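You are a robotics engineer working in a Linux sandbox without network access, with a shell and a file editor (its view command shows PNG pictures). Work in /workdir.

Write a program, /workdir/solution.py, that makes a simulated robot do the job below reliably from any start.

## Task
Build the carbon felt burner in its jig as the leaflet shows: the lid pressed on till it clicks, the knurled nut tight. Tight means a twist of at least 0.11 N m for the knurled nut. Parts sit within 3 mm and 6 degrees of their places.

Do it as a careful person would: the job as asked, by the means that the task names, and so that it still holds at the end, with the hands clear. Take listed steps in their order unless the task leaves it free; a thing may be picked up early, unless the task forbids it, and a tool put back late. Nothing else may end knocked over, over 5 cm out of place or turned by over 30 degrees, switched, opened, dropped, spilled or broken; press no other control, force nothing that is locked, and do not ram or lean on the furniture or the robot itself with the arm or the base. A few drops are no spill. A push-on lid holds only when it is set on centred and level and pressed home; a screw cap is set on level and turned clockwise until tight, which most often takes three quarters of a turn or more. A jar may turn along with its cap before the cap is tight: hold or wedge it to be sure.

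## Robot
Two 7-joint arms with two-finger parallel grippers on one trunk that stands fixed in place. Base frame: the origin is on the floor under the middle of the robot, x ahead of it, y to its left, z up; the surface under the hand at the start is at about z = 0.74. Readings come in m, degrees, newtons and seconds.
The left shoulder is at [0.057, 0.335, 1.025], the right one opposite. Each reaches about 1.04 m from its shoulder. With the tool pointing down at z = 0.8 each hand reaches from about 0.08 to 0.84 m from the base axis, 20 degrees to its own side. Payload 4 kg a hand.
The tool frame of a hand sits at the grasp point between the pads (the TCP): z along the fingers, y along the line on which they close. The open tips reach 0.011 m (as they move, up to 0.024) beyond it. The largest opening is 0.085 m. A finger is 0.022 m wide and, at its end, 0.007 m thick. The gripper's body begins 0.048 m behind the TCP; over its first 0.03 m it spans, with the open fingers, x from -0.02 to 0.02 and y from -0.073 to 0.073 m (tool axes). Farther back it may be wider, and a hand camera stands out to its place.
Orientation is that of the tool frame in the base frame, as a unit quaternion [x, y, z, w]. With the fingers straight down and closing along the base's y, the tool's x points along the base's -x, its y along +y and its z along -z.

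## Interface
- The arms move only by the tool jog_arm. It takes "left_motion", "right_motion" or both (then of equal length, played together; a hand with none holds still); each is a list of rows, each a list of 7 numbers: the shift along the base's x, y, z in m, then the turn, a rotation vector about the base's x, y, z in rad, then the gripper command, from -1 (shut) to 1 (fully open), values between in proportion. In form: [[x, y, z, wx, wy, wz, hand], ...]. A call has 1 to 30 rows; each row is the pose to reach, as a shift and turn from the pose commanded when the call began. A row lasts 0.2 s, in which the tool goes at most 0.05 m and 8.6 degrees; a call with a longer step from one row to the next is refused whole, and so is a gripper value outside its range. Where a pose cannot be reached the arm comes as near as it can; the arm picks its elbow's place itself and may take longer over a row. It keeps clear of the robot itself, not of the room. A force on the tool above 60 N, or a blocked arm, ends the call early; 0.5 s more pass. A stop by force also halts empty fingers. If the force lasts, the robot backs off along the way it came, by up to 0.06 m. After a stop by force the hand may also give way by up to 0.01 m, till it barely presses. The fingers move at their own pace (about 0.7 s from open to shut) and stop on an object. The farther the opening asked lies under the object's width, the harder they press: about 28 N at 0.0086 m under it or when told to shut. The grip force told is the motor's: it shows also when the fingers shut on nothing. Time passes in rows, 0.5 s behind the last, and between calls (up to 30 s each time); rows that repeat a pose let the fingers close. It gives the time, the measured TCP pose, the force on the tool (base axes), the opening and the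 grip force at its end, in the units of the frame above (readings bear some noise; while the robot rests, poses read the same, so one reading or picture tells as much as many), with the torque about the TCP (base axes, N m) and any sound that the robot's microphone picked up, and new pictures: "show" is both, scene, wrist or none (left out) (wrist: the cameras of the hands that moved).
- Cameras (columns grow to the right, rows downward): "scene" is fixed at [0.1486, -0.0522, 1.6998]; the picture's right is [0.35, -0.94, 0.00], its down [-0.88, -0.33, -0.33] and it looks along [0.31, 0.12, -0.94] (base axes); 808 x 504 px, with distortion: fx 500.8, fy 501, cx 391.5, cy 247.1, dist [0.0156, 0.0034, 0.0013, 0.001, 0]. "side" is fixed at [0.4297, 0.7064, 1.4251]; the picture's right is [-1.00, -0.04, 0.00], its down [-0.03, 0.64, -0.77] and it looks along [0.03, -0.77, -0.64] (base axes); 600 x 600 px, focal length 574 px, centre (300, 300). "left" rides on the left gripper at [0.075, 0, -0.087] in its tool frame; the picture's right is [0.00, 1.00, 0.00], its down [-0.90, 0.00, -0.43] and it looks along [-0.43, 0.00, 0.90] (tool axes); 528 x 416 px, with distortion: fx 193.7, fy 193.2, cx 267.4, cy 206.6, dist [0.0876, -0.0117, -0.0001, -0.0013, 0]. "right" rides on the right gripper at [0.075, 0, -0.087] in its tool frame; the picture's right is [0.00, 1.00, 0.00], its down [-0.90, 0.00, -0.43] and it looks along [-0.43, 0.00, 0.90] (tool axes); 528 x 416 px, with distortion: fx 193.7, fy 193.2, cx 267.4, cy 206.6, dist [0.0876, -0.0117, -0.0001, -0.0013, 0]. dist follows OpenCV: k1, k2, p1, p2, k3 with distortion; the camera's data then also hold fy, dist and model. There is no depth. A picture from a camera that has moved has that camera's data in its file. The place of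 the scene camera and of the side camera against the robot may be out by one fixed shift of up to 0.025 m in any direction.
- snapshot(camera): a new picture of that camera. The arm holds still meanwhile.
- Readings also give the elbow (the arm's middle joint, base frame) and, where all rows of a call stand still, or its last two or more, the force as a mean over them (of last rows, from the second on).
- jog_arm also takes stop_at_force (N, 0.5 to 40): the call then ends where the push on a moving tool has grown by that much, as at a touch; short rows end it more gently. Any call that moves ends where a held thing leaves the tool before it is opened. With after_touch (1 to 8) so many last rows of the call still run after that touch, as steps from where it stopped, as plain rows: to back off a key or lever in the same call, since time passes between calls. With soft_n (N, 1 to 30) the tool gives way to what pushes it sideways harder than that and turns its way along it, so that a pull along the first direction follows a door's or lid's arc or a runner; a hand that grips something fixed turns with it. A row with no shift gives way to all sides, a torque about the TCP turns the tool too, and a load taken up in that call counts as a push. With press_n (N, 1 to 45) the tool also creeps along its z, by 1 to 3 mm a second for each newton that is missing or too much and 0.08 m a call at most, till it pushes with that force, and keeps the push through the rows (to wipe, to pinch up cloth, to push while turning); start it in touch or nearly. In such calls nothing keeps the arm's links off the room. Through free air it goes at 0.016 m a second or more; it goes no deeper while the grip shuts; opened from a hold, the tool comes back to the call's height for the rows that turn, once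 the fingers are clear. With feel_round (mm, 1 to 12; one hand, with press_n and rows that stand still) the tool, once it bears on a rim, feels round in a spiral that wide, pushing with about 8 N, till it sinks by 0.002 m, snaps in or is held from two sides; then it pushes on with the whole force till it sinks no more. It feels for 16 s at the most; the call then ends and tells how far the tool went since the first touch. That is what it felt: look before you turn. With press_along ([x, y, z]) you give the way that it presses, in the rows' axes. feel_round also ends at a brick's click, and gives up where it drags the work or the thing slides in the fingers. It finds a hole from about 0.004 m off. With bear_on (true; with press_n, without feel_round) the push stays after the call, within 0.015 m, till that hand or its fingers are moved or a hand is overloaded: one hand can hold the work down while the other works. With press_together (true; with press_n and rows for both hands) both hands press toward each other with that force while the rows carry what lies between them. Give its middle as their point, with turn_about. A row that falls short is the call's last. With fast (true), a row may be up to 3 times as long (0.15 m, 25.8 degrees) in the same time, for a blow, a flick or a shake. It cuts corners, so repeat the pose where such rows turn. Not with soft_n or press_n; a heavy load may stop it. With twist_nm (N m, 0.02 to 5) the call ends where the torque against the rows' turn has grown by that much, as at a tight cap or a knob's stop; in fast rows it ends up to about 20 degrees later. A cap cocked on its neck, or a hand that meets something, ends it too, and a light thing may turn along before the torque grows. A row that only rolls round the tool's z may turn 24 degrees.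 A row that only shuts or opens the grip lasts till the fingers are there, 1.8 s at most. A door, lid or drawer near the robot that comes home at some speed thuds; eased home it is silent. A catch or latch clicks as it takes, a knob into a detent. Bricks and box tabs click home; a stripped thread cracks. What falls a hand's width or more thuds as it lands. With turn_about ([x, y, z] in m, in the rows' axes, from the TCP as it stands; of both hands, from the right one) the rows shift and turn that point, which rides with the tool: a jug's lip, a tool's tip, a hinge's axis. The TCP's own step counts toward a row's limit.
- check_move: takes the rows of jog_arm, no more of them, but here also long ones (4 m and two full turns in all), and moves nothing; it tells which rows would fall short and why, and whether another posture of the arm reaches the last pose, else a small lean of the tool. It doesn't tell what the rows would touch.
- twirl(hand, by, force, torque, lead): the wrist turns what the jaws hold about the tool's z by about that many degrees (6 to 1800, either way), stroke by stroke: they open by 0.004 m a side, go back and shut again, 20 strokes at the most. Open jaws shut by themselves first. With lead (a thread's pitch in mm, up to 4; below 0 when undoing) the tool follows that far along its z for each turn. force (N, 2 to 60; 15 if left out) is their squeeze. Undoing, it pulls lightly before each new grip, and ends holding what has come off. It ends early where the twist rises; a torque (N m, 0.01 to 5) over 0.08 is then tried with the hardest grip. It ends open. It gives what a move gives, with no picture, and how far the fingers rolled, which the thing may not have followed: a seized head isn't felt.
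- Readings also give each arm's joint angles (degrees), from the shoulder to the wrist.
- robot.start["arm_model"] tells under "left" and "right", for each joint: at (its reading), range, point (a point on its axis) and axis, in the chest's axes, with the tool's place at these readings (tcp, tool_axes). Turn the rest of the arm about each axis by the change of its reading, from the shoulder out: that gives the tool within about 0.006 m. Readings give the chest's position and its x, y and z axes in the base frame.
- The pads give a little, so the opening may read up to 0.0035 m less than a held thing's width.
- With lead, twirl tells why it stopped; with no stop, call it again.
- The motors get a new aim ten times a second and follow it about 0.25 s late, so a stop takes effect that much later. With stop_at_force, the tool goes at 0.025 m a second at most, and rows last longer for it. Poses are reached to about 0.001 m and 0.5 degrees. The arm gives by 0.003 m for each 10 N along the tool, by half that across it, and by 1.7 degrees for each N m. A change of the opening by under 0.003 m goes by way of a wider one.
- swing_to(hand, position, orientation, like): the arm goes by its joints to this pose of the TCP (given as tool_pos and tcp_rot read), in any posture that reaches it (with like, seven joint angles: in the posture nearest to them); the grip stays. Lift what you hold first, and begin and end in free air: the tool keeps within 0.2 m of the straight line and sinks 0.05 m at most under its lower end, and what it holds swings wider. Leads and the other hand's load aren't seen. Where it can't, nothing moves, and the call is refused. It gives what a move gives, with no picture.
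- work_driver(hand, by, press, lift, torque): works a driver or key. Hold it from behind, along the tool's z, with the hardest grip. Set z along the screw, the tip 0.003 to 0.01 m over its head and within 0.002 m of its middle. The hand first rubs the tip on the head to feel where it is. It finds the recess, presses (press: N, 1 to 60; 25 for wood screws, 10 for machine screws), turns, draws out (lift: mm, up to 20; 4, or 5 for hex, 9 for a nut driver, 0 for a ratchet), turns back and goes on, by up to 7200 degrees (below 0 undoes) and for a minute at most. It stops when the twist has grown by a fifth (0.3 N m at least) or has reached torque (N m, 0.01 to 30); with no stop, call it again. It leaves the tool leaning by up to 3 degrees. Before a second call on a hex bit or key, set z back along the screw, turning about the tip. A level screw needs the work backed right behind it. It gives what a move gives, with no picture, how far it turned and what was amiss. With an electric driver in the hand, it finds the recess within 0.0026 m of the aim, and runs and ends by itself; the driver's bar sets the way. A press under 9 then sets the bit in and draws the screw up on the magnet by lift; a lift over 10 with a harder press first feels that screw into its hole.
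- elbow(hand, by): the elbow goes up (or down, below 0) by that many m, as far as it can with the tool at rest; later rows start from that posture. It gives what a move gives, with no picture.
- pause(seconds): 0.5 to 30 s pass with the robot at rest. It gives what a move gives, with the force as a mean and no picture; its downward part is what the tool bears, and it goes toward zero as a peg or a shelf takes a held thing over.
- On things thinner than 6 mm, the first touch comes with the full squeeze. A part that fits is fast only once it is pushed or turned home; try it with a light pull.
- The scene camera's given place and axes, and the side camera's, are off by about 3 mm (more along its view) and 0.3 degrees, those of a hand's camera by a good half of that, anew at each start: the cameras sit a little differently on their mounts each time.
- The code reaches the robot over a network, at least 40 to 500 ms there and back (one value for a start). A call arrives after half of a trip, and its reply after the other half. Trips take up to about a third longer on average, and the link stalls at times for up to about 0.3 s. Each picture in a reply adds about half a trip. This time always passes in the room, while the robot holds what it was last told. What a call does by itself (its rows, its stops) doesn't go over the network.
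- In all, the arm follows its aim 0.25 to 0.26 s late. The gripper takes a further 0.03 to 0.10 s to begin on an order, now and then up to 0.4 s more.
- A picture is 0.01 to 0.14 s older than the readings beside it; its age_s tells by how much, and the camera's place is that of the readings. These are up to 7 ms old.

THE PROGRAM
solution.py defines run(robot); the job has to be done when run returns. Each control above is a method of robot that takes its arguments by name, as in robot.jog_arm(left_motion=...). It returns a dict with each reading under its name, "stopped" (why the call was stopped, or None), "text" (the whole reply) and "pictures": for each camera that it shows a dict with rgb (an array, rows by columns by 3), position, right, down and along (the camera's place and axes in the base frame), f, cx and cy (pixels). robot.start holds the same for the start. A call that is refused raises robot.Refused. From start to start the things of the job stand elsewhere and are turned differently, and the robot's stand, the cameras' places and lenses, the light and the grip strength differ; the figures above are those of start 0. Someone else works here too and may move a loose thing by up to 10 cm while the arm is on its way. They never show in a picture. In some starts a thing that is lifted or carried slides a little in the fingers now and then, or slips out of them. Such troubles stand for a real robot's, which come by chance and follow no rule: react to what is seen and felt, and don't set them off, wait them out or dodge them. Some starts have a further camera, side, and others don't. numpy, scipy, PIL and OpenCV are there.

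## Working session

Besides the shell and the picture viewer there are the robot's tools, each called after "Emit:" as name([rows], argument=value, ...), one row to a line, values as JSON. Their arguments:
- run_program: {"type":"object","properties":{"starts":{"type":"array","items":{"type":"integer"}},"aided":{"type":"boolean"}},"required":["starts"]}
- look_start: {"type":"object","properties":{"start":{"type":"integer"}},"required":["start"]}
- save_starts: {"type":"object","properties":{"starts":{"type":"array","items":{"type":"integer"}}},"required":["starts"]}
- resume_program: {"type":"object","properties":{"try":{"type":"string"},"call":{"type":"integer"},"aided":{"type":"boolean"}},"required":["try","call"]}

Start 0 reads:
time: 0.0
left_tool_pos: [0.4852, 0.2452, 1.0817]
left_tcp_rot: [-0.001, 1.0, 0.0, 0.0]
left_contact_force: [0.1, 0.4, 0.4]
left_torque: [0.0, 0.03, -0.01]
left_width: 0.0849
left_grasp_force: 0.0
left_joint angles: [-28.9, 30.3, -68.4, 78.5, 28.0, 89.4, 143.1]
left_elbow: [0.237, 0.4387, 1.3884]
right_tool_pos: [0.5197, -0.1589, 1.0128]
right_tcp_rot: [0.0, 1.0, 0.0, 0.0]
right_contact_force: [0.5, 0.4, -0.4]
right_torque: [-0.01, 0.01, 0.02]
right_width: 0.0851
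right_grasp_force: 0.1
right_joint angles: [-2.7, 31.5, -39.2, 77.4, 19.7, 77.9, 143.6]
right_elbow: [0.2765, -0.3446, 1.386]
chest position: [-0.0, -0.0001, 1.025]
chest axes: [[1.0, 0.0004, 0.0], [-0.0004, 1.0, 0.0], [0.0, 0.0, 1.0]]
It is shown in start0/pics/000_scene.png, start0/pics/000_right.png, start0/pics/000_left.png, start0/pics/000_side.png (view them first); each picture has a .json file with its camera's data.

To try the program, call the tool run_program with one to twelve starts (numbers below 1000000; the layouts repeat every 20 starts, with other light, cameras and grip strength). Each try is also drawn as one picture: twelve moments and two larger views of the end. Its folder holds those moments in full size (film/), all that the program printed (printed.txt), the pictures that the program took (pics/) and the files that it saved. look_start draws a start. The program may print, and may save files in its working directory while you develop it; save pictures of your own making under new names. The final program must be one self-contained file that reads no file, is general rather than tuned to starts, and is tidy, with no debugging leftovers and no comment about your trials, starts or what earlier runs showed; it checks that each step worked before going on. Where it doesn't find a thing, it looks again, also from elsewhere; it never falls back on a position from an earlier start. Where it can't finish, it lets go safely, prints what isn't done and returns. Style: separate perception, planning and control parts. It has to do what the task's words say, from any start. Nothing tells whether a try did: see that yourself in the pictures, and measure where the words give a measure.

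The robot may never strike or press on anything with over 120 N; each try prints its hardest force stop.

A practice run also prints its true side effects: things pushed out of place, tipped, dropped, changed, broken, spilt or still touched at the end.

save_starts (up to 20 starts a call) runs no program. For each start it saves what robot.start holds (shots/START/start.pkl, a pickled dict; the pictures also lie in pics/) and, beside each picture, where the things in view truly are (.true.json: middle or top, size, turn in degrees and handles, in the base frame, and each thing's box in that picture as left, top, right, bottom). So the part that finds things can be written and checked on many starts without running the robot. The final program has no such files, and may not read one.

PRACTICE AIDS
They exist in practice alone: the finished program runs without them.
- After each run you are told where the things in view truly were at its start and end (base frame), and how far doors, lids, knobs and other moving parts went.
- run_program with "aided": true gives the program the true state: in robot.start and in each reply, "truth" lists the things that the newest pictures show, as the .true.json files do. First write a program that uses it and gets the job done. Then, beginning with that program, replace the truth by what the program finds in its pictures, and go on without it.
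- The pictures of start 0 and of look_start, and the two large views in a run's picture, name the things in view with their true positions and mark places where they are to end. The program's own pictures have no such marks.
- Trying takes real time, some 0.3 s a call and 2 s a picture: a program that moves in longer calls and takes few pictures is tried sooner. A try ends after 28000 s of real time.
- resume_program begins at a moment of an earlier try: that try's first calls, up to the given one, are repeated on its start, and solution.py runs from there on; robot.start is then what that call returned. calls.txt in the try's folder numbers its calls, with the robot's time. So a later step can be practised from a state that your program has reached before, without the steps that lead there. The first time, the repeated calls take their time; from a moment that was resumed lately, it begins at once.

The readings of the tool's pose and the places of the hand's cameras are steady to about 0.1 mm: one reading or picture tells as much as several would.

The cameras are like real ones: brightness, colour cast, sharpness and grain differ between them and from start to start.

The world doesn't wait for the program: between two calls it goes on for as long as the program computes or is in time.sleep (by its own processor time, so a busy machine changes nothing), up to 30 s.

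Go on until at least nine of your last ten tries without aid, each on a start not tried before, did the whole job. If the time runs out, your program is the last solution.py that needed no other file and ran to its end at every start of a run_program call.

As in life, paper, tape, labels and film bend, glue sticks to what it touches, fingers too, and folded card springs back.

```bash
cd /workdir; ls -laR . | head -50; cat start0/pics/*.json; nproc; free -g; python3 -V
```

```text
.:
total 16
drwxr-xr-x  4 agent agent 4096 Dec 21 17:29 .
drwxr-xr-x 22 root  root  4096 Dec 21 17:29 ..
drwxr-xr-x  2 agent agent 4096 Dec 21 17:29 pics
drwxr-xr-x  3 agent agent 4096 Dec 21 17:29 start0

./pics:
total 8
drwxr-xr-x 2 agent agent 4096 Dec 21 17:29 .
drwxr-xr-x 4 agent agent 4096 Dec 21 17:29 ..

./start0:
total 12
drwxr-xr-x 3 agent agent 4096 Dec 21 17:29 .
drwxr-xr-x 4 agent agent 4096 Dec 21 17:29 ..
drwxr-xr-x 2 agent agent 4096 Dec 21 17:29 pics

./start0/pics:
total 1528
drwxr-xr-x 2 agent agent   4096 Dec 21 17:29 .
drwxr-xr-x 3 agent agent   4096 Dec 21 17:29 ..
-rw-r--r-- 1 agent agent    273 Jan  1  1970 000_left.json
-rw-r--r-- 1 agent agent 281566 Jan  1  1970 000_left.png
-rw-r--r-- 1 agent agent    277 Jan  1  1970 000_right.json
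-rw-r--r-- 1 agent agent 270487 Jan  1  1970 000_right.png
-rw-r--r-- 1 agent agent    272 Jan  1  1970 000_scene.json
-rw-r--r-- 1 agent agent 530722 Jan  1  1970 000_scene.png
-rw-r--r-- 1 agent agent    197 Jan  1  1970 000_side.json
-rw-r--r-- 1 agent agent 447842 Jan  1  1970 000_side.png
{"position": [0.4092, 0.2452, 1.1688], "right": [-0.001, 1.0, -0.0003], "down": [0.9024, 0.0011, 0.431], "along": [0.431, 0.0001, -0.9024], "f": 193.7, "cx": 267.4, "cy": 206.6, "fy": 193.2, "dist": [0.0876, -0.0117, -0.0001, -0.0013, 0], "model": "radial", "age_s": 0.024}{"position": [0.4454, -0.1587, 1.1007], "right": [-0.001, 1.0, -0.0008], "down": [0.9026, 0.0012, 0.4305], "along": [0.4305, -0.0003, -0.9026], "f": 193.7, "cx": 267.4, "cy": 206.6, "fy": 193.2, "dist": [0.0876, -0.0117, -0.0001, -0.0013, 0], "model": "radial", "age_s": 0.021}{"position": [0.1486, -0.0522, 1.6998], "right": [0.3519, -0.936, 0.0], "down": [-0.8824, -0.3318, -0.3335], "along": [0.3122, 0.1174, -0.9427], "f": 500.8, "cx": 391.5, "cy": 247.1, "fy": 501.0, "dist": [0.0156, 0.0034, 0.0013, 0.001, 0], "model": "radial", "age_s": 0.1}{"position": [0.4297, 0.7064, 1.4251], "right": [-0.999, -0.0449, 0.0], "down": [-0.0287, 0.637, -0.7703], "along": [0.0346, -0.7695, -0.6377], "f": 573.7, "cx": 300.0, "cy": 300.0, "age_s": 0.111}2
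               total        used        free      shared  buff/cache   available
Mem:               3           0           3           0           0           3
Swap:              0           0           0
Python 3.13.15
```

View /workdir/start0/pics/000_scene.png

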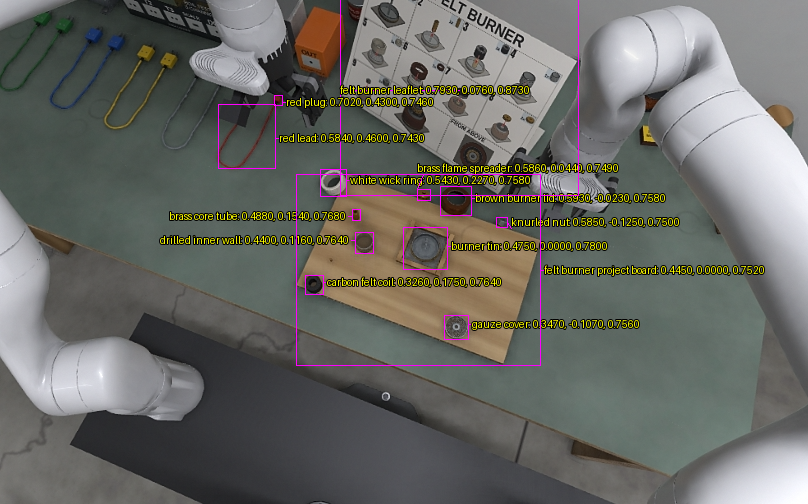

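View /workdir/start0/pics/000_right.png

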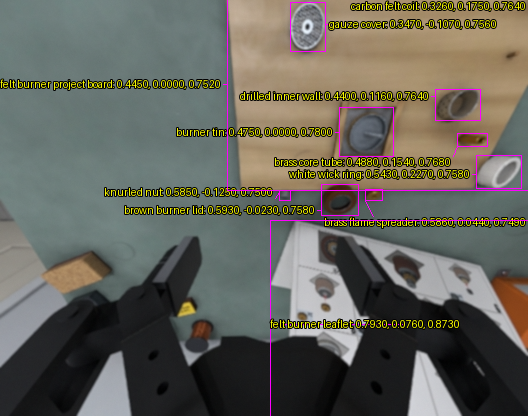

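View /workdir/start0/pics/000_left.png

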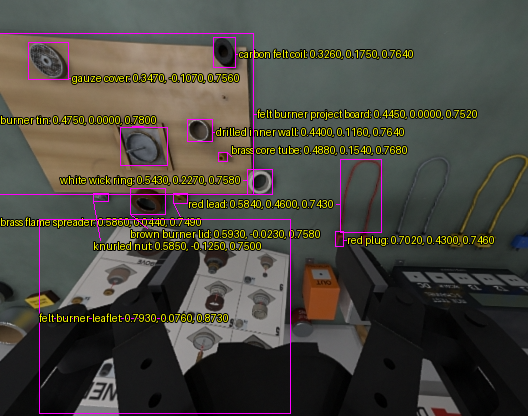

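View /workdir/start0/pics/000_side.png

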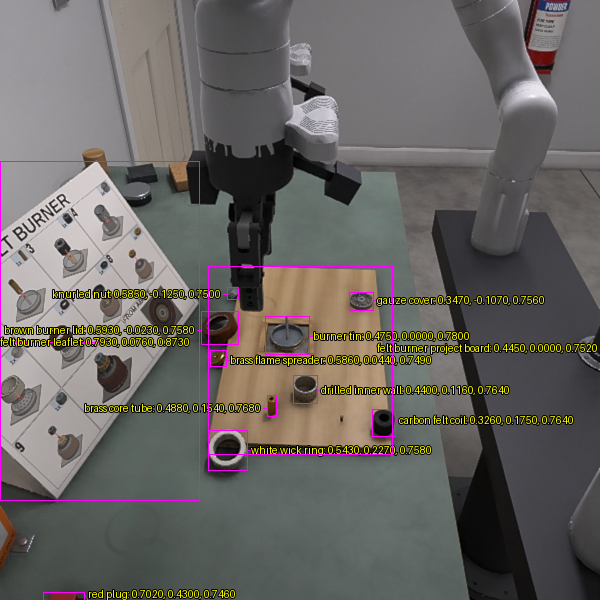

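Emit:
save_starts(starts=[0,1,2,3,4,5,6,7,8,9,10,11,12,13,14,15,16,17,18,19])

```text
shots/0: start.pkl, pics/000_scene.true.json, pics/000_right.true.json, pics/000_left.true.json, pics/000_side.true.json
shots/1: start.pkl, pics/000_scene.true.json, pics/000_right.true.json, pics/000_left.true.json, pics/000_side.true.json
shots/2: start.pkl, pics/000_scene.true.json, pics/000_right.true.json, pics/000_left.true.json, pics/000_side.true.json
shots/3: start.pkl, pics/000_scene.true.json, pics/000_right.true.json, pics/000_left.true.json, pics/000_side.true.json
shots/4: start.pkl, pics/000_scene.true.json, pics/000_right.true.json, pics/000_left.true.json, pics/000_side.true.json
shots/5: start.pkl, pics/000_scene.true.json, pics/000_right.true.json, pics/000_left.true.json, pics/000_side.true.json
shots/6: start.pkl, pics/000_scene.true.json, pics/000_right.true.json, pics/000_left.true.json, pics/000_side.true.json
shots/7: start.pkl, pics/000_scene.true.json, pics/000_right.true.json, pics/000_left.true.json, pics/000_side.true.json
shots/8: start.pkl, pics/000_scene.true.json, pics/000_right.true.json, pics/000_left.true.json, pics/000_side.true.json
shots/9: start.pkl, pics/000_scene.true.json, pics/000_right.true.json, pics/000_left.true.json, pics/000_side.true.json
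shots/10: start.pkl, pics/000_scene.true.json, pics/000_right.true.json, pics/000_left.true.json, pics/000_side.true.json
shots/11: start.pkl, pics/000_scene.true.json, pics/000_right.true.json, pics/000_left.true.json, pics/000_side.true.json
shots/12: start.pkl, pics/000_scene.true.json, pics/000_right.true.json, pics/000_left.true.json, pics/000_side.true.json
shots/13: start.pkl, pics/000_scene.true.json, pics/000_right.true.json, pics/000_left.true.json, pics/000_side.true.json
shots/14: start.pkl, pics/000_scene.true.json, pics/000_right.true.json, pics/000_left.true.json, pics/000_side.true.json
shots/15: start.pkl, pics/000_scene.true.json, pics/000_right.true.json, pics/000_left.true.json, pics/000_side.true.json
shots/16: start.pkl, pics/000_scene.true.json, pics/000_right.true.json, pics/000_left.true.json, pics/000_side.true.json
shots/17: start.pkl, pics/000_scene.true.json, pics/000_right.true.json, pics/000_left.true.json, pics/000_side.true.json
shots/18: start.pkl, pics/000_scene.true.json, pics/000_right.true.json, pics/000_left.true.json, pics/000_side.true.json
shots/19: start.pkl, pics/000_scene.true.json, pics/000_right.true.json, pics/000_left.true.json, pics/000_side.true.json
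```

```bash
cd /workdir; ls -R shots | head -40; cat shots/0/pics/*scene*.true.json; python3 -c "
import pickle
d=pickle.load(open('shots/0/start.pkl','rb'))
for k,v in d.items():
    if k!='pictures': print(k, repr(v)[:3000])
for k,v in d['pictures'].items(): print(k,{a:(b if a!='rgb' else b.shape) for a,b in v.items()})
"; pip list 2>/dev/null
```

```text
shots:
0
1
10
11
12
13
14
15
16
17
18
19
2
3
4
5
6
7
8
9

shots/0:
pics
start.pkl

shots/0/pics:
000_left.json
000_left.png
000_left.true.json
000_right.json
000_right.png
000_right.true.json
000_scene.json
000_scene.png
000_scene.true.json
000_side.json
000_side.png
000_side.true.json

{"time_s": 0.0, "things": [{"name": "brass core tube", "centre": [0.488, 0.154, 0.768], "size": [0.013, 0.012, 0.032], "yaw": 41.0, "tilt": 0, "foot_top_z": [0.752, 0.783], "box": [352, 209, 360, 220]}, {"name": "carbon felt coil", "centre": [0.326, 0.175, 0.764], "size": [0.031, 0.031, 0.024], "yaw": 50.0, "tilt": 0, "foot_top_z": [0.752, 0.776], "box": [305, 275, 323, 294]}, {"name": "drilled inner wall", "centre": [0.44, 0.116, 0.764], "size": [0.036, 0.036, 0.024], "yaw": 150.0, "tilt": 0, "foot_top_z": [0.752, 0.776], "box": [355, 232, 373, 253]}, {"name": "white wick ring", "centre": [0.543, 0.227, 0.758], "size": [0.051, 0.051, 0.022], "yaw": -2.0, "tilt": 18, "foot_top_z": [0.739, 0.777], "box": [320, 169, 346, 196]}, {"name": "gauze cover", "centre": [0.347, -0.107, 0.756], "size": [0.043, 0.043, 0.009], "yaw": -115.0, "tilt": 0, "foot_top_z": [0.752, 0.761], "box": [444, 315, 468, 339]}, {"name": "brass flame spreader", "centre": [0.586, 0.044, 0.749], "size": [0.028, 0.027, 0.01], "yaw": -20.0, "tilt": 30, "foot_top_z": [0.736, 0.762], "box": [417, 189, 430, 200]}, {"name": "brown burner lid", "centre": [0.593, -0.023, 0.758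], "size": [0.06, 0.06, 0.021], "yaw": -10.0, "tilt": 15, "foot_top_z": [0.739, 0.777], "box": [440, 186, 471, 215]}, {"name": "knurled nut", "centre": [0.585, -0.125, 0.75], "size": [0.02, 0.019, 0.012], "yaw": 106.0, "tilt": 46, "foot_top_z": [0.737, 0.764], "box": [496, 217, 507, 227]}, {"name": "burner tin", "centre": [0.475, 0.0, 0.78], "size": [0.07, 0.07, 0.056], "yaw": -90.0, "tilt": 0, "foot_top_z": [0.752, 0.808], "box": [403, 227, 447, 269]}, {"name": "felt burner project board", "centre": [0.445, 0.0, 0.752], "size": [0.42, 0.26, 0.024], "yaw": -90.0, "tilt": 0, "foot_top_z": [0.74, 0.764], "box": [296, 174, 540, 365]}, {"name": "felt burner leaflet", "centre": [0.793, 0.076, 0.873], "size": [0.42, 0.193, 0.265], "yaw": -105.0, "tilt": 0, "foot_top_z": [0.74, 1.005], "box": [340, -13, 578, 195]}, {"name": "red lead", "centre": [0.584, 0.46, 0.743], "corners": [[0.51, 0.484, 0.742], [0.508, 0.441, 0.742], [0.681, 0.43, 0.746], [0.681, 0.49, 0.746]], "top_z": 0.747, "box": [218, 104, 275, 168]}, {"name": "red plug", "centre": [0.702, 0.43, 0.746], "size": [0.013, 0.013, 0.046], "yaw": -90.0, "tilt": 90, "foot_top_z": [0.74, 0.753], "box": [274, 95, 282, 105]}]}stopped None
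text 'time: 0.0\nleft_tool_pos: [0.4852, 0.2452, 1.0817]\nleft_tcp_rot: [-0.001, 1.0, 0.0, 0.0]\nleft_contact_force: [0.1, 0.4, 0.4]\nleft_torque: [0.0, 0.03, -0.01]\nleft_width: 0.0849\nleft_grasp_force: 0.0\nleft_joint angles: [-28.9, 30.3, -68.4, 78.5, 28.0, 89.4, 143.1]\nleft_elbow: [0.237, 0.4387, 1.3884]\nright_tool_pos: [0.5197, -0.1589, 1.0128]\nright_tcp_rot: [0.0, 1.0, 0.0, 0.0]\nright_contact_force: [0.5, 0.4, -0.4]\nright_torque: [-0.01, 0.01, 0.02]\nright_width: 0.0851\nright_grasp_force: 0.1\nright_joint angles: [-2.7, 31.5, -39.2, 77.4, 19.7, 77.9, 143.6]\nright_elbow: [0.2765, -0.3446, 1.386]\nchest position: [-0.0, -0.0001, 1.025]\nchest axes: [[1.0, 0.0004, 0.0], [-0.0004, 1.0, 0.0], [0.0, 0.0, 1.0]]'
time 0.0
left_tool_pos [0.4852, 0.2452, 1.0817]
left_tcp_rot [-0.001, 1.0, 0.0, 0.0]
left_contact_force [0.1, 0.4, 0.4]
left_torque [0.0, 0.03, -0.01]
left_width 0.0849
left_grasp_force 0.0
left_joint angles [-28.9, 30.3, -68.4, 78.5, 28.0, 89.4, 143.1]
left_elbow [0.237, 0.4387, 1.3884]
right_tool_pos [0.5197, -0.1589, 1.0128]
right_tcp_rot [0.0, 1.0, 0.0, 0.0]
right_contact_force [0.5, 0.4, -0.4]
right_torque [-0.01, 0.01, 0.02]
right_width 0.0851
right_grasp_force 0.1
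right_joint angles [-2.7, 31.5, -39.2, 77.4, 19.7, 77.9, 143.6]
right_elbow [0.2765, -0.3446, 1.386]
chest position [-0.0, -0.0001, 1.025]
chest axes [[1.0, 0.0004, 0.0], [-0.0004, 1.0, 0.0], [0.0, 0.0, 1.0]]
arm_model {'left': {'at': [-28.85, 30.31, -68.43, 78.48, 28.01, 89.44, 143.13], 'range': [[-175.0, 175.0], [-126.0, 126.0], [-175.0, 175.0], [2.0, 145.0], [-175.0, 175.0], [-117.0, 117.0], [-175.0, 175.0]], 'point': [[0.06, 0.33, -0.1284], [0.0574, 0.3347, 0.0], [0.1473, 0.3915, 0.1816], [0.2369, 0.4382, 0.3662], [0.4004, 0.3088, 0.3673], [0.4851, 0.2452, 0.3663], [0.4851, 0.245, 0.1988]], 'axis': [[0.0, 0.0, -1.0], [-0.4826, 0.8759, 0.0], [0.442, 0.2435, 0.8633], [0.5257, 0.7095, -0.4693], [0.8004, -0.5993, -0.0094], [0.5994, 0.8005, 0.0004], [0.0005, 0.0001, -1.0]], 'slides': [False, False, False, False, False, False, False], 'tcp': [0.4852, 0.245, 0.0568], 'tool_axes': [[-1.0, -0.0007, -0.0005], [-0.0007, 1.0, 0.0001], [0.0005, 0.0001, -1.0]]}, 'right': {'at': [-2.67, 31.48, -39.21, 77.4, 19.73, 77.94, 143.57], 'range': [[-175.0, 175.0], [-126.0, 126.0], [-175.0, 175.0], [2.0, 145.0], [-175.0, 175.0], [-117.0, 117.0], [-175.0, 175.0]], 'point': [[0.06, -0.33, -0.1284], [0.0598, -0.3354, 0.0], [0.1692, -0.3469, 0.1794], [0.2757, -0.3469, 0.3609], [0.4365, -0.2207, 0.3195], [0.5197, -0.159, 0.2974], [0.5196, -0.1589, 0.1299]], 'axis': [[0.0, 0.0, 1.0], [0.0465, 0.9989, 0.0], [-0.5217, 0.0243, -0.8528], [-0.5025, 0.7991, 0.3301], [-0.7867, -0.5809, 0.2088], [-0.594, 0.8044, 0.0], [0.0, 0.0, 1.0]], 'slides': [False, False, False, False, False, False, False], 'tcp': [0.5196, -0.1589, -0.0121], 'tool_axes': [[-1.0, -0.0003, 0.0], [-0.0003, 1.0, 0.0], [0.0, 0.0, -1.0]]}}
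scene {'position': array([ 0.1486, -0.0522,  1.6998]), 'right': array([ 0.3519, -0.936 ,  0.    ]), 'down': array([-0.8824, -0.3318, -0.3335]), 'along': array([ 0.3122,  0.1174, -0.9427]), 'f': 500.8, 'cx': 391.5, 'cy': 247.1, 'fy': 501.0, 'dist': array([0.0156, 0.0034, 0.0013, 0.001 , 0.    ]), 'model': 'radial', 'age_s': 0.1, 'rgb': (504, 808, 3)}
right {'position': array([ 0.4454, -0.1587,  1.1007]), 'right': array([-1.e-03,  1.e+00, -8.e-04]), 'down': array([0.9026, 0.0012, 0.4305]), 'along': array([ 4.305e-01, -3.000e-04, -9.026e-01]), 'f': 193.7, 'cx': 267.4, 'cy': 206.6, 'fy': 193.2, 'dist': array([ 0.0876, -0.0117, -0.0001, -0.0013,  0.    ]), 'model': 'radial', 'age_s': 0.021, 'rgb': (416, 528, 3)}
left {'position': array([0.4092, 0.2452, 1.1688]), 'right': array([-1.e-03,  1.e+00, -3.e-04]), 'down': array([0.9024, 0.0011, 0.431 ]), 'along': array([ 4.310e-01,  1.000e-04, -9.024e-01]), 'f': 193.7, 'cx': 267.4, 'cy': 206.6, 'fy': 193.2, 'dist': array([ 0.0876, -0.0117, -0.0001, -0.0013,  0.    ]), 'model': 'radial', 'age_s': 0.024, 'rgb': (416, 528, 3)}
side {'position': array([0.4297, 0.7064, 1.4251]), 'right': array([-0.999 , -0.0449,  0.    ]), 'down': array([-0.0287,  0.637 , -0.7703]), 'along': array([ 0.0346, -0.7695, -0.6377]), 'f': 573.7, 'cx': 300.0, 'cy': 300.0, 'age_s': 0.111, 'rgb': (600, 600, 3)}
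```

```bash
cd /workdir; python3 -c "
import json,glob
for s in range(20):
    T={}
    for f in glob.glob(f'shots/{s}/pics/*.true.json'):
        for t in json.load(open(f))['things']: T[t['name']]=t
    print('---',s)
    for n,t in sorted(T.items()):
        print('  ',n,t.get('centre'),t.get('size'),t.get('yaw'),t.get('tilt'),t.get('foot_top_z'))
" | grep -v -E "lead|plug"; python3 -c "import numpy,scipy,cv2,PIL;print(numpy.__version__,scipy.__version__,cv2.__version__,PIL.__version__)"; python3 -c "import sklearn" ; python3 -c "import torch"; python3 -c "import matplotlib"; which gcc cc
```

```text
--- 0
   brass core tube [0.488, 0.154, 0.768] [0.013, 0.012, 0.032] 41.0 0 [0.752, 0.783]
   brass flame spreader [0.586, 0.044, 0.749] [0.028, 0.027, 0.01] -20.0 30 [0.736, 0.762]
   brown burner lid [0.593, -0.023, 0.758] [0.06, 0.06, 0.021] -10.0 15 [0.739, 0.777]
   burner tin [0.475, 0.0, 0.78] [0.07, 0.07, 0.056] -90.0 0 [0.752, 0.808]
   carbon felt coil [0.326, 0.175, 0.764] [0.031, 0.031, 0.024] 50.0 0 [0.752, 0.776]
   drilled inner wall [0.44, 0.116, 0.764] [0.036, 0.036, 0.024] 150.0 0 [0.752, 0.776]
   felt burner leaflet [0.793, 0.076, 0.873] [0.42, 0.193, 0.265] -105.0 0 [0.74, 1.005]
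   felt burner project board [0.445, 0.0, 0.752] [0.42, 0.26, 0.024] -90.0 0 [0.74, 0.764]
   gauze cover [0.347, -0.107, 0.756] [0.043, 0.043, 0.009] -115.0 0 [0.752, 0.761]
   knurled nut [0.585, -0.125, 0.75] [0.02, 0.019, 0.012] 106.0 46 [0.737, 0.764]
   white wick ring [0.543, 0.227, 0.758] [0.051, 0.051, 0.022] -2.0 18 [0.739, 0.777]
--- 1
   brass core tube [0.39, -0.065, 0.768] [0.013, 0.012, 0.032] -31.0 0 [0.752, 0.783]
   brass flame spreader [0.588, -0.133, 0.757] [0.028, 0.027, 0.01] -40.0 0 [0.752, 0.762]
   brown burner lid [0.41, -0.134, 0.762] [0.06, 0.06, 0.021] -157.0 0 [0.752, 0.773]
   burner tin [0.525, -0.05, 0.78] [0.07, 0.07, 0.056] -90.0 0 [0.752, 0.808]
   carbon felt coil [0.604, 0.18, 0.752] [0.031, 0.031, 0.024] 104.0 0 [0.74, 0.764]
   drilled inner wall [0.345, 0.054, 0.752] [0.036, 0.036, 0.024] 86.0 0 [0.74, 0.764]
   felt burner leaflet [0.834, -0.047, 0.873] [0.42, 0.193, 0.265] -82.0 0 [0.74, 1.005]
   felt burner project board [0.495, -0.05, 0.752] [0.42, 0.26, 0.024] -90.0 0 [0.74, 0.764]
   gauze cover [0.458, 0.168, 0.753] [0.043, 0.043, 0.009] -41.0 26 [0.736, 0.771]
   knurled nut [0.641, -0.066, 0.75] [0.02, 0.019, 0.012] 98.0 90 [0.736, 0.763]
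   white wick ring [0.637, 0.037, 0.759] [0.051, 0.051, 0.022] 103.0 22 [0.737, 0.781]
--- 2
   brass core tube [0.614, 0.124, 0.756] [0.013, 0.012, 0.032] -51.0 0 [0.74, 0.771]
   brass flame spreader [0.323, 0.005, 0.757] [0.028, 0.027, 0.01] -40.0 0 [0.752, 0.762]
   brown burner lid [0.552, -0.108, 0.762] [0.06, 0.06, 0.021] 30.0 0 [0.752, 0.773]
   burner tin [0.475, 0.0, 0.78] [0.07, 0.07, 0.056] -90.0 0 [0.752, 0.808]
   carbon felt coil [0.518, 0.156, 0.764] [0.031, 0.031, 0.024] 157.0 0 [0.752, 0.776]
   drilled inner wall [0.299, -0.08, 0.758] [0.036, 0.036, 0.024] 126.0 24 [0.737, 0.779]
   felt burner leaflet [0.755, -0.11, 0.873] [0.42, 0.193, 0.265] -91.0 0 [0.74, 1.005]
   felt burner project board [0.445, 0.0, 0.752] [0.42, 0.26, 0.024] -90.0 0 [0.74, 0.764]
   gauze cover [0.616, 0.03, 0.744] [0.043, 0.043, 0.009] 95.0 0 [0.74, 0.749]
   knurled nut [0.323, -0.19, 0.758] [0.02, 0.019, 0.012] 21.0 0 [0.752, 0.764]
   white wick ring [0.51, -0.219, 0.76] [0.051, 0.051, 0.022] 98.0 24 [0.738, 0.782]
--- 3
   brass core tube [0.279, 0.217, 0.768] [0.013, 0.012, 0.032] -107.0 0 [0.752, 0.783]
   brass flame spreader [0.447, -0.142, 0.757] [0.028, 0.027, 0.01] 118.0 0 [0.752, 0.762]
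   brown burner lid [0.307, -0.055, 0.762] [0.06, 0.06, 0.021] -158.0 0 [0.752, 0.773]
   burner tin [0.425, 0.05, 0.78] [0.07, 0.07, 0.056] -90.0 0 [0.752, 0.808]
   carbon felt coil [0.512, 0.084, 0.764] [0.031, 0.031, 0.024] -175.0 0 [0.752, 0.776]
   drilled inner wall [0.291, 0.131, 0.764] [0.036, 0.036, 0.024] 81.0 0 [0.752, 0.776]
   felt burner leaflet [0.7, 0.005, 0.873] [0.42, 0.193, 0.265] -101.0 0 [0.74, 1.005]
   felt burner project board [0.395, 0.05, 0.752] [0.42, 0.26, 0.024] -90.0 0 [0.74, 0.764]
   gauze cover [0.388, 0.137, 0.756] [0.043, 0.043, 0.009] -20.0 0 [0.752, 0.761]
   knurled nut [0.384, 0.188, 0.758] [0.02, 0.019, 0.012] -96.0 0 [0.752, 0.764]
   white wick ring [0.501, 0.225, 0.763] [0.051, 0.051, 0.022] -40.0 0 [0.752, 0.774]
--- 4
   brass core tube [0.555, -0.216, 0.768] [0.013, 0.012, 0.032] -9.0 0 [0.752, 0.783]
   brass flame spreader [0.449, -0.145, 0.757] [0.028, 0.027, 0.01] -76.0 0 [0.752, 0.762]
   brown burner lid [0.645, 0.048, 0.758] [0.06, 0.06, 0.021] -36.0 15 [0.737, 0.778]
   burner tin [0.525, -0.1, 0.78] [0.07, 0.07, 0.056] -90.0 0 [0.752, 0.808]
   carbon felt coil [0.561, 0.101, 0.764] [0.031, 0.031, 0.024] -137.0 0 [0.752, 0.776]
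   drilled inner wall [0.336, -0.174, 0.752] [0.036, 0.036, 0.024] -98.0 0 [0.74, 0.764]
   felt burner project board [0.495, -0.1, 0.752] [0.42, 0.26, 0.024] -90.0 0 [0.74, 0.764]
   gauze cover [0.481, -0.333, 0.744] [0.043, 0.043, 0.009] 117.0 0 [0.74, 0.749]
   knurled nut [0.675, -0.21, 0.746] [0.02, 0.019, 0.012] 40.0 0 [0.74, 0.752]
   white wick ring [0.474, 0.132, 0.757] [0.051, 0.051, 0.022] -161.0 16 [0.738, 0.776]
--- 5
   brass core tube [0.361, 0.066, 0.768] [0.013, 0.012, 0.032] -89.0 0 [0.752, 0.783]
   brass flame spreader [0.282, 0.211, 0.745] [0.028, 0.027, 0.01] -44.0 0 [0.74, 0.75]
   brown burner lid [0.608, 0.121, 0.75] [0.06, 0.06, 0.021] 27.0 0 [0.74, 0.761]
   burner tin [0.475, 0.05, 0.78] [0.07, 0.07, 0.056] -90.0 0 [0.752, 0.808]
   carbon felt coil [0.401, 0.056, 0.764] [0.031, 0.031, 0.024] 66.0 0 [0.752, 0.776]
   drilled inner wall [0.571, 0.268, 0.758] [0.036, 0.036, 0.024] -154.0 25 [0.737, 0.78]
   felt burner leaflet [0.808, 0.037, 0.873] [0.42, 0.193, 0.265] -95.0 0 [0.74, 1.005]
   felt burner project board [0.445, 0.05, 0.752] [0.42, 0.26, 0.024] -90.0 0 [0.74, 0.764]
   gauze cover [0.379, -0.251, 0.744] [0.043, 0.043, 0.009] -137.0 0 [0.74, 0.749]
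   knurled nut [0.322, 0.06, 0.758] [0.02, 0.019, 0.012] -156.0 0 [0.752, 0.764]
   white wick ring [0.452, 0.311, 0.751] [0.051, 0.051, 0.022] 44.0 0 [0.74, 0.762]
--- 6
   brass core tube [0.341, 0.072, 0.756] [0.013, 0.012, 0.032] 69.0 0 [0.74, 0.771]
   brass flame spreader [0.65, -0.144, 0.745] [0.028, 0.027, 0.01] -62.0 0 [0.74, 0.75]
   brown burner lid [0.497, 0.208, 0.762] [0.06, 0.06, 0.021] 8.0 0 [0.752, 0.773]
   burner tin [0.525, 0.05, 0.78] [0.07, 0.07, 0.056] -90.0 0 [0.752, 0.808]
   carbon felt coil [0.447, 0.316, 0.752] [0.031, 0.031, 0.024] -175.0 0 [0.74, 0.764]
   drilled inner wall [0.47, 0.136, 0.764] [0.036, 0.036, 0.024] -145.0 0 [0.752, 0.776]
   felt burner project board [0.495, 0.05, 0.752] [0.42, 0.26, 0.024] -90.0 0 [0.74, 0.764]
   gauze cover [0.521, -0.252, 0.744] [0.043, 0.043, 0.009] -79.0 0 [0.74, 0.749]
   knurled nut [0.502, -0.017, 0.758] [0.02, 0.019, 0.012] 140.0 0 [0.752, 0.764]
   white wick ring [0.399, 0.053, 0.763] [0.051, 0.051, 0.022] -56.0 0 [0.752, 0.774]
--- 7
   brass core tube [0.52, 0.0, 0.768] [0.013, 0.012, 0.032] -64.0 0 [0.752, 0.783]
   brass flame spreader [0.231, -0.257, 0.745] [0.028, 0.027, 0.01] 154.0 0 [0.74, 0.75]
   brown burner lid [0.558, -0.188, 0.75] [0.06, 0.06, 0.021] 135.0 0 [0.74, 0.761]
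   burner tin [0.425, -0.05, 0.78] [0.07, 0.07, 0.056] -90.0 0 [0.752, 0.808]
   carbon felt coil [0.561, 0.097, 0.752] [0.031, 0.031, 0.024] -129.0 0 [0.74, 0.764]
   drilled inner wall [0.465, 0.203, 0.752] [0.036, 0.036, 0.024] -35.0 0 [0.74, 0.764]
   felt burner leaflet [0.739, -0.044, 0.873] [0.42, 0.193, 0.265] -97.0 0 [0.74, 1.005]
   felt burner project board [0.395, -0.05, 0.752] [0.42, 0.26, 0.024] -90.0 0 [0.74, 0.764]
   gauze cover [0.295, 0.086, 0.756] [0.043, 0.043, 0.009] -107.0 0 [0.752, 0.761]
   knurled nut [0.373, -0.208, 0.758] [0.02, 0.019, 0.012] -81.0 0 [0.752, 0.764]
   white wick ring [0.293, -0.164, 0.763] [0.051, 0.051, 0.022] -73.0 0 [0.752, 0.774]
--- 8
   brass core tube [0.345, 0.272, 0.756] [0.013, 0.012, 0.032] -107.0 0 [0.74, 0.771]
   brass flame spreader [0.353, -0.158, 0.757] [0.028, 0.027, 0.01] -46.0 0 [0.752, 0.762]
   brown burner lid [0.52, -0.1, 0.762] [0.06, 0.06, 0.021] 158.0 0 [0.752, 0.773]
   burner tin [0.425, 0.05, 0.78] [0.07, 0.07, 0.056] -90.0 0 [0.752, 0.808]
   carbon felt coil [0.503, -0.017, 0.764] [0.031, 0.031, 0.024] 73.0 0 [0.752, 0.776]
   drilled inner wall [0.331, 0.226, 0.764] [0.036, 0.036, 0.024] -49.0 0 [0.752, 0.776]
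   felt burner leaflet [0.742, 0.083, 0.873] [0.42, 0.193, 0.265] -81.0 0 [0.74, 1.005]
   felt burner project board [0.395, 0.05, 0.752] [0.42, 0.26, 0.024] -90.0 0 [0.74, 0.764]
   gauze cover [0.39, -0.23, 0.744] [0.043, 0.043, 0.009] -8.0 0 [0.74, 0.749]
   knurled nut [0.562, 0.069, 0.746] [0.02, 0.019, 0.012] 28.0 0 [0.74, 0.752]
   white wick ring [0.421, -0.059, 0.763] [0.051, 0.051, 0.022] -112.0 0 [0.752, 0.774]
--- 9
   brass core tube [0.544, -0.111, 0.746] [0.013, 0.012, 0.032] -90.0 90 [0.737, 0.755]
   brass flame spreader [0.522, -0.033, 0.757] [0.028, 0.027, 0.01] -32.0 0 [0.752, 0.762]
   brown burner lid [0.459, 0.139, 0.762] [0.06, 0.06, 0.021] 179.0 0 [0.752, 0.773]
   burner tin [0.425, -0.05, 0.78] [0.07, 0.07, 0.056] -90.0 0 [0.752, 0.808]
   carbon felt coil [0.407, -0.138, 0.764] [0.031, 0.031, 0.024] -173.0 0 [0.752, 0.776]
   drilled inner wall [0.243, -0.052, 0.752] [0.036, 0.036, 0.024] -97.0 0 [0.74, 0.764]
   felt burner leaflet [0.687, -0.111, 0.873] [0.42, 0.193, 0.265] -90.0 0 [0.74, 1.005]
   felt burner project board [0.395, -0.05, 0.752] [0.42, 0.26, 0.024] -90.0 0 [0.74, 0.764]
   gauze cover [0.433, -0.353, 0.744] [0.043, 0.043, 0.009] -53.0 0 [0.74, 0.749]
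   knurled nut [0.293, 0.059, 0.758] [0.02, 0.019, 0.012] 60.0 0 [0.752, 0.764]
   white wick ring [0.515, -0.213, 0.763] [0.051, 0.051, 0.022] 24.0 0 [0.752, 0.774]
--- 10
   brass core tube [0.506, -0.051, 0.768] [0.013, 0.012, 0.032] -75.0 0 [0.752, 0.783]
   brass flame spreader [0.491, -0.265, 0.745] [0.028, 0.027, 0.01] -82.0 0 [0.74, 0.75]
   brown burner lid [0.401, -0.034, 0.759] [0.06, 0.06, 0.021] 44.0 17 [0.736, 0.781]
   burner tin [0.575, 0.0, 0.78] [0.07, 0.07, 0.056] -90.0 0 [0.752, 0.808]
   carbon felt coil [0.481, 0.017, 0.764] [0.031, 0.031, 0.024] 12.0 0 [0.752, 0.776]
   drilled inner wall [0.537, 0.199, 0.764] [0.036, 0.036, 0.024] 16.0 0 [0.752, 0.776]
   felt burner project board [0.545, 0.0, 0.752] [0.42, 0.26, 0.024] -90.0 0 [0.74, 0.764]
   gauze cover [0.522, -0.152, 0.756] [0.043, 0.043, 0.009] -158.0 0 [0.752, 0.761]
   knurled nut [0.702, -0.197, 0.746] [0.02, 0.019, 0.012] -63.0 180 [0.74, 0.752]
   white wick ring [0.516, 0.096, 0.763] [0.051, 0.051, 0.022] 31.0 0 [0.752, 0.774]
--- 11
   brass core tube [0.298, 0.19, 0.756] [0.013, 0.012, 0.032] -9.0 0 [0.74, 0.771]
   brass flame spreader [0.303, -0.274, 0.745] [0.028, 0.027, 0.01] -17.0 0 [0.74, 0.75]
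   brown burner lid [0.578, -0.016, 0.75] [0.06, 0.06, 0.021] 23.0 0 [0.74, 0.761]
   burner tin [0.425, -0.05, 0.78] [0.07, 0.07, 0.056] -90.0 0 [0.752, 0.808]
   carbon felt coil [0.237, 0.024, 0.752] [0.031, 0.031, 0.024] -33.0 0 [0.74, 0.764]
   drilled inner wall [0.274, -0.178, 0.764] [0.036, 0.036, 0.024] -161.0 0 [0.752, 0.776]
   felt burner leaflet [0.75, -0.002, 0.873] [0.42, 0.193, 0.265] -91.0 0 [0.74, 1.005]
   felt burner project board [0.395, -0.05, 0.752] [0.42, 0.26, 0.024] -90.0 0 [0.74, 0.764]
   gauze cover [0.365, 0.164, 0.755] [0.043, 0.043, 0.009] -67.0 32 [0.737, 0.773]
   knurled nut [0.564, -0.102, 0.746] [0.02, 0.019, 0.012] 25.0 0 [0.74, 0.752]
   white wick ring [0.411, -0.143, 0.763] [0.051, 0.051, 0.022] 56.0 0 [0.752, 0.774]
--- 12
   brass core tube [0.515, 0.1, 0.768] [0.013, 0.012, 0.032] -1.0 0 [0.752, 0.783]
   brass flame spreader [0.449, 0.083, 0.757] [0.028, 0.027, 0.01] -102.0 0 [0.752, 0.762]
   brown burner lid [0.406, -0.273, 0.75] [0.06, 0.06, 0.021] 162.0 0 [0.74, 0.761]
   burner tin [0.475, 0.0, 0.78] [0.07, 0.07, 0.056] -90.0 0 [0.752, 0.808]
   carbon felt coil [0.605, 0.044, 0.752] [0.031, 0.031, 0.024] 162.0 0 [0.74, 0.764]
   drilled inner wall [0.591, -0.112, 0.758] [0.036, 0.036, 0.024] 46.0 24 [0.737, 0.779]
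   felt burner leaflet [0.785, -0.065, 0.873] [0.42, 0.193, 0.265] -82.0 0 [0.74, 1.005]
   felt burner project board [0.445, 0.0, 0.752] [0.42, 0.26, 0.024] -90.0 0 [0.74, 0.764]
   gauze cover [0.359, 0.054, 0.756] [0.043, 0.043, 0.009] 68.0 0 [0.752, 0.761]
   knurled nut [0.603, -0.038, 0.746] [0.02, 0.019, 0.012] -57.0 180 [0.74, 0.752]
   white wick ring [0.335, -0.046, 0.763] [0.051, 0.051, 0.022] -75.0 0 [0.752, 0.774]
--- 13
   brass core tube [0.253, 0.019, 0.756] [0.013, 0.012, 0.032] 72.0 0 [0.74, 0.771]
   brass flame spreader [0.287, 0.126, 0.757] [0.028, 0.027, 0.01] -57.0 0 [0.752, 0.762]
   brown burner lid [0.292, -0.255, 0.75] [0.06, 0.06, 0.021] 123.0 0 [0.74, 0.761]
   burner tin [0.425, 0.0, 0.78] [0.07, 0.07, 0.056] -90.0 0 [0.752, 0.808]
   carbon felt coil [0.267, -0.111, 0.764] [0.031, 0.031, 0.024] 99.0 0 [0.752, 0.776]
   drilled inner wall [0.538, 0.108, 0.759] [0.036, 0.036, 0.024] 96.0 28 [0.739, 0.779]
   felt burner leaflet [0.754, -0.031, 0.873] [0.42, 0.193, 0.265] -74.0 0 [0.74, 1.005]
   felt burner project board [0.395, 0.0, 0.752] [0.42, 0.26, 0.024] -90.0 0 [0.74, 0.764]
   gauze cover [0.471, -0.246, 0.744] [0.043, 0.043, 0.009] -49.0 0 [0.74, 0.749]
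   knurled nut [0.227, 0.07, 0.746] [0.02, 0.019, 0.012] -49.0 0 [0.74, 0.752]
   white wick ring [0.393, 0.235, 0.751] [0.051, 0.051, 0.022] 30.0 0 [0.74, 0.762]
--- 14
   brass core tube [0.594, 0.079, 0.756] [0.013, 0.012, 0.032] -66.0 0 [0.74, 0.771]
   brass flame spreader [0.353, 0.02, 0.757] [0.028, 0.027, 0.01] -23.0 0 [0.752, 0.762]
   brown burner lid [0.508, -0.148, 0.75] [0.06, 0.06, 0.021] -39.0 0 [0.74, 0.761]
   burner tin [0.475, 0.1, 0.78] [0.07, 0.07, 0.056] -90.0 0 [0.752, 0.808]
   carbon felt coil [0.552, 0.111, 0.764] [0.031, 0.031, 0.024] -144.0 0 [0.752, 0.776]
   drilled inner wall [0.598, 0.167, 0.752] [0.036, 0.036, 0.024] -166.0 0 [0.74, 0.764]
   felt burner leaflet [0.793, 0.104, 0.873] [0.42, 0.193, 0.265] -77.0 0 [0.74, 1.005]
   felt burner project board [0.445, 0.1, 0.752] [0.42, 0.26, 0.024] -90.0 0 [0.74, 0.764]
   gauze cover [0.312, -0.061, 0.755] [0.043, 0.043, 0.009] 140.0 33 [0.735, 0.775]
   knurled nut [0.436, -0.052, 0.758] [0.02, 0.019, 0.012] -79.0 0 [0.752, 0.764]
   white wick ring [0.475, 0.352, 0.751] [0.051, 0.051, 0.022] -75.0 0 [0.74, 0.762]
--- 15
   brass core tube [0.419, 0.158, 0.768] [0.013, 0.012, 0.032] -118.0 0 [0.752, 0.783]
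   brass flame spreader [0.376, -0.193, 0.745] [0.028, 0.027, 0.01] 177.0 0 [0.74, 0.75]
   brown burner lid [0.519, -0.084, 0.762] [0.06, 0.06, 0.021] -43.0 0 [0.752, 0.773]
   burner tin [0.425, 0.05, 0.78] [0.07, 0.07, 0.056] -90.0 0 [0.752, 0.808]
   carbon felt coil [0.242, -0.015, 0.752] [0.031, 0.031, 0.024] -120.0 0 [0.74, 0.764]
   drilled inner wall [0.576, -0.002, 0.752] [0.036, 0.036, 0.024] -113.0 0 [0.74, 0.764]
   felt burner leaflet [0.758, 0.029, 0.873] [0.42, 0.193, 0.265] -92.0 0 [0.74, 1.005]
   felt burner project board [0.395, 0.05, 0.752] [0.42, 0.26, 0.024] -90.0 0 [0.74, 0.764]
   gauze cover [0.282, -0.142, 0.756] [0.043, 0.043, 0.009] -116.0 0 [0.752, 0.761]
   knurled nut [0.283, 0.096, 0.758] [0.02, 0.019, 0.012] -70.0 0 [0.752, 0.764]
   white wick ring [0.523, 0.177, 0.763] [0.051, 0.051, 0.022] -45.0 0 [0.752, 0.774]
--- 16
   brass core tube [0.512, 0.097, 0.768] [0.013, 0.012, 0.032] 104.0 0 [0.752, 0.783]
   brass flame spreader [0.444, 0.027, 0.757] [0.028, 0.027, 0.01] 34.0 0 [0.752, 0.762]
   brown burner lid [0.573, -0.19, 0.762] [0.06, 0.06, 0.021] -80.0 0 [0.752, 0.773]
   burner tin [0.475, -0.1, 0.78] [0.07, 0.07, 0.056] -90.0 0 [0.752, 0.808]
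   carbon felt coil [0.401, 0.15, 0.752] [0.031, 0.031, 0.024] 57.0 0 [0.74, 0.764]
   drilled inner wall [0.285, 0.021, 0.752] [0.036, 0.036, 0.024] 103.0 0 [0.74, 0.764]
   felt burner leaflet [0.806, -0.165, 0.873] [0.42, 0.193, 0.265] -88.0 0 [0.74, 1.005]
   felt burner project board [0.445, -0.1, 0.752] [0.42, 0.26, 0.024] -90.0 0 [0.74, 0.764]
   gauze cover [0.307, -0.173, 0.753] [0.043, 0.043, 0.009] 126.0 25 [0.736, 0.77]
   knurled nut [0.281, -0.364, 0.746] [0.02, 0.019, 0.012] 178.0 0 [0.74, 0.752]
   white wick ring [0.606, -0.108, 0.751] [0.051, 0.051, 0.022] 95.0 0 [0.74, 0.762]
--- 17
   brass core tube [0.282, 0.201, 0.768] [0.013, 0.012, 0.032] -141.0 0 [0.752, 0.783]
   brass flame spreader [0.427, 0.107, 0.757] [0.028, 0.027, 0.01] 89.0 0 [0.752, 0.762]
   brown burner lid [0.298, 0.021, 0.762] [0.06, 0.06, 0.021] -7.0 0 [0.752, 0.773]
   burner tin [0.425, 0.0, 0.78] [0.07, 0.07, 0.056] -90.0 0 [0.752, 0.808]
   carbon felt coil [0.551, -0.103, 0.752] [0.031, 0.031, 0.024] 56.0 0 [0.74, 0.764]
   drilled inner wall [0.355, 0.224, 0.758] [0.036, 0.036, 0.024] -152.0 26 [0.737, 0.78]
   felt burner leaflet [0.705, -0.067, 0.873] [0.42, 0.193, 0.265] -92.0 0 [0.74, 1.005]
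   felt burner project board [0.395, 0.0, 0.752] [0.42, 0.26, 0.024] -90.0 0 [0.74, 0.764]
   gauze cover [0.475, -0.115, 0.756] [0.043, 0.043, 0.009] 98.0 0 [0.752, 0.761]
   knurled nut [0.483, -0.168, 0.758] [0.02, 0.019, 0.012] -63.0 0 [0.752, 0.764]
   white wick ring [0.516, -0.012, 0.763] [0.051, 0.051, 0.022] 166.0 0 [0.752, 0.774]
--- 18
   brass core tube [0.501, 0.006, 0.768] [0.013, 0.012, 0.032] 18.0 0 [0.752, 0.783]
   brass flame spreader [0.393, -0.037, 0.757] [0.028, 0.027, 0.01] -156.0 0 [0.752, 0.762]
   brown burner lid [0.453, -0.137, 0.762] [0.06, 0.06, 0.021] 121.0 0 [0.752, 0.773]
   burner tin [0.425, 0.05, 0.78] [0.07, 0.07, 0.056] -90.0 0 [0.752, 0.808]
   carbon felt coil [0.467, 0.3, 0.752] [0.031, 0.031, 0.024] 148.0 0 [0.74, 0.764]
   drilled inner wall [0.378, 0.177, 0.764] [0.036, 0.036, 0.024] -86.0 0 [0.752, 0.776]
   felt burner leaflet [0.742, -0.014, 0.873] [0.42, 0.193, 0.265] -90.0 0 [0.74, 1.005]
   felt burner project board [0.395, 0.05, 0.752] [0.42, 0.26, 0.024] -90.0 0 [0.74, 0.764]
   gauze cover [0.271, 0.068, 0.756] [0.043, 0.043, 0.009] -145.0 0 [0.752, 0.761]
   knurled nut [0.57, 0.129, 0.746] [0.02, 0.019, 0.012] 177.0 0 [0.74, 0.752]
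   white wick ring [0.292, 0.189, 0.763] [0.051, 0.051, 0.022] -166.0 0 [0.752, 0.774]
   yellow match box [0.845, -0.325, 0.748] [0.056, 0.038, 0.017] -75.0 0 [0.74, 0.757]
--- 19
   brass core tube [0.312, 0.085, 0.768] [0.013, 0.012, 0.032] -161.0 0 [0.752, 0.783]
   brass flame spreader [0.354, -0.199, 0.745] [0.028, 0.027, 0.01] -16.0 0 [0.74, 0.75]
   brown burner lid [0.506, -0.083, 0.762] [0.06, 0.06, 0.021] -152.0 0 [0.752, 0.773]
   burner tin [0.425, 0.05, 0.78] [0.07, 0.07, 0.056] -90.0 0 [0.752, 0.808]
   carbon felt coil [0.38, -0.021, 0.764] [0.031, 0.031, 0.024] 73.0 0 [0.752, 0.776]
   drilled inner wall [0.491, 0.186, 0.764] [0.036, 0.036, 0.024] -88.0 0 [0.752, 0.776]
   felt burner leaflet [0.673, 0.141, 0.873] [0.42, 0.193, 0.265] -93.0 0 [0.74, 1.005]
   felt burner project board [0.395, 0.05, 0.752] [0.42, 0.26, 0.024] -90.0 0 [0.74, 0.764]
   gauze cover [0.451, -0.219, 0.744] [0.043, 0.043, 0.009] -175.0 0 [0.74, 0.749]
   knurled nut [0.492, 0.055, 0.758] [0.02, 0.019, 0.012] -70.0 0 [0.752, 0.764]
   white wick ring [0.501, 0.256, 0.763] [0.051, 0.051, 0.022] -133.0 0 [0.752, 0.774]
2.3.5 1.16.1 4.12.0 12.3.0Traceback (most recent call last):
  File "<string>", line 1, in <module>
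    import sklearn
ModuleNotFoundError: No module named 'sklearn'
Traceback (most recent call last):
  File "<string>", line 1, in <module>
    import torch
ModuleNotFoundError: No module named 'torch'
Traceback (most recent call last):
  File "<string>", line 1, in <module>
    import matplotlib
ModuleNotFoundError: No module named 'matplotlib'
which: no gcc in (/usr/local/sbin:/usr/local/bin:/usr/sbin:/usr/bin:/sbin:/bin)
which: no cc in (/usr/local/sbin:/usr/local/bin:/usr/sbin:/usr/bin:/sbin:/bin)
```

```bash
cd /workdir; mkdir -p v; python3 -c "
from PIL import Image
for k in range(0,20,4):
    W=Image.new('RGB',(808*2,504*2))
    for i in range(4):
        W.paste(Image.open(f'shots/{k+i}/pics/000_scene.png'),((i%2)*808,(i//2)*504))
    W.save(f'v/scene{k}.png')
"
```

```text
(no output)
```

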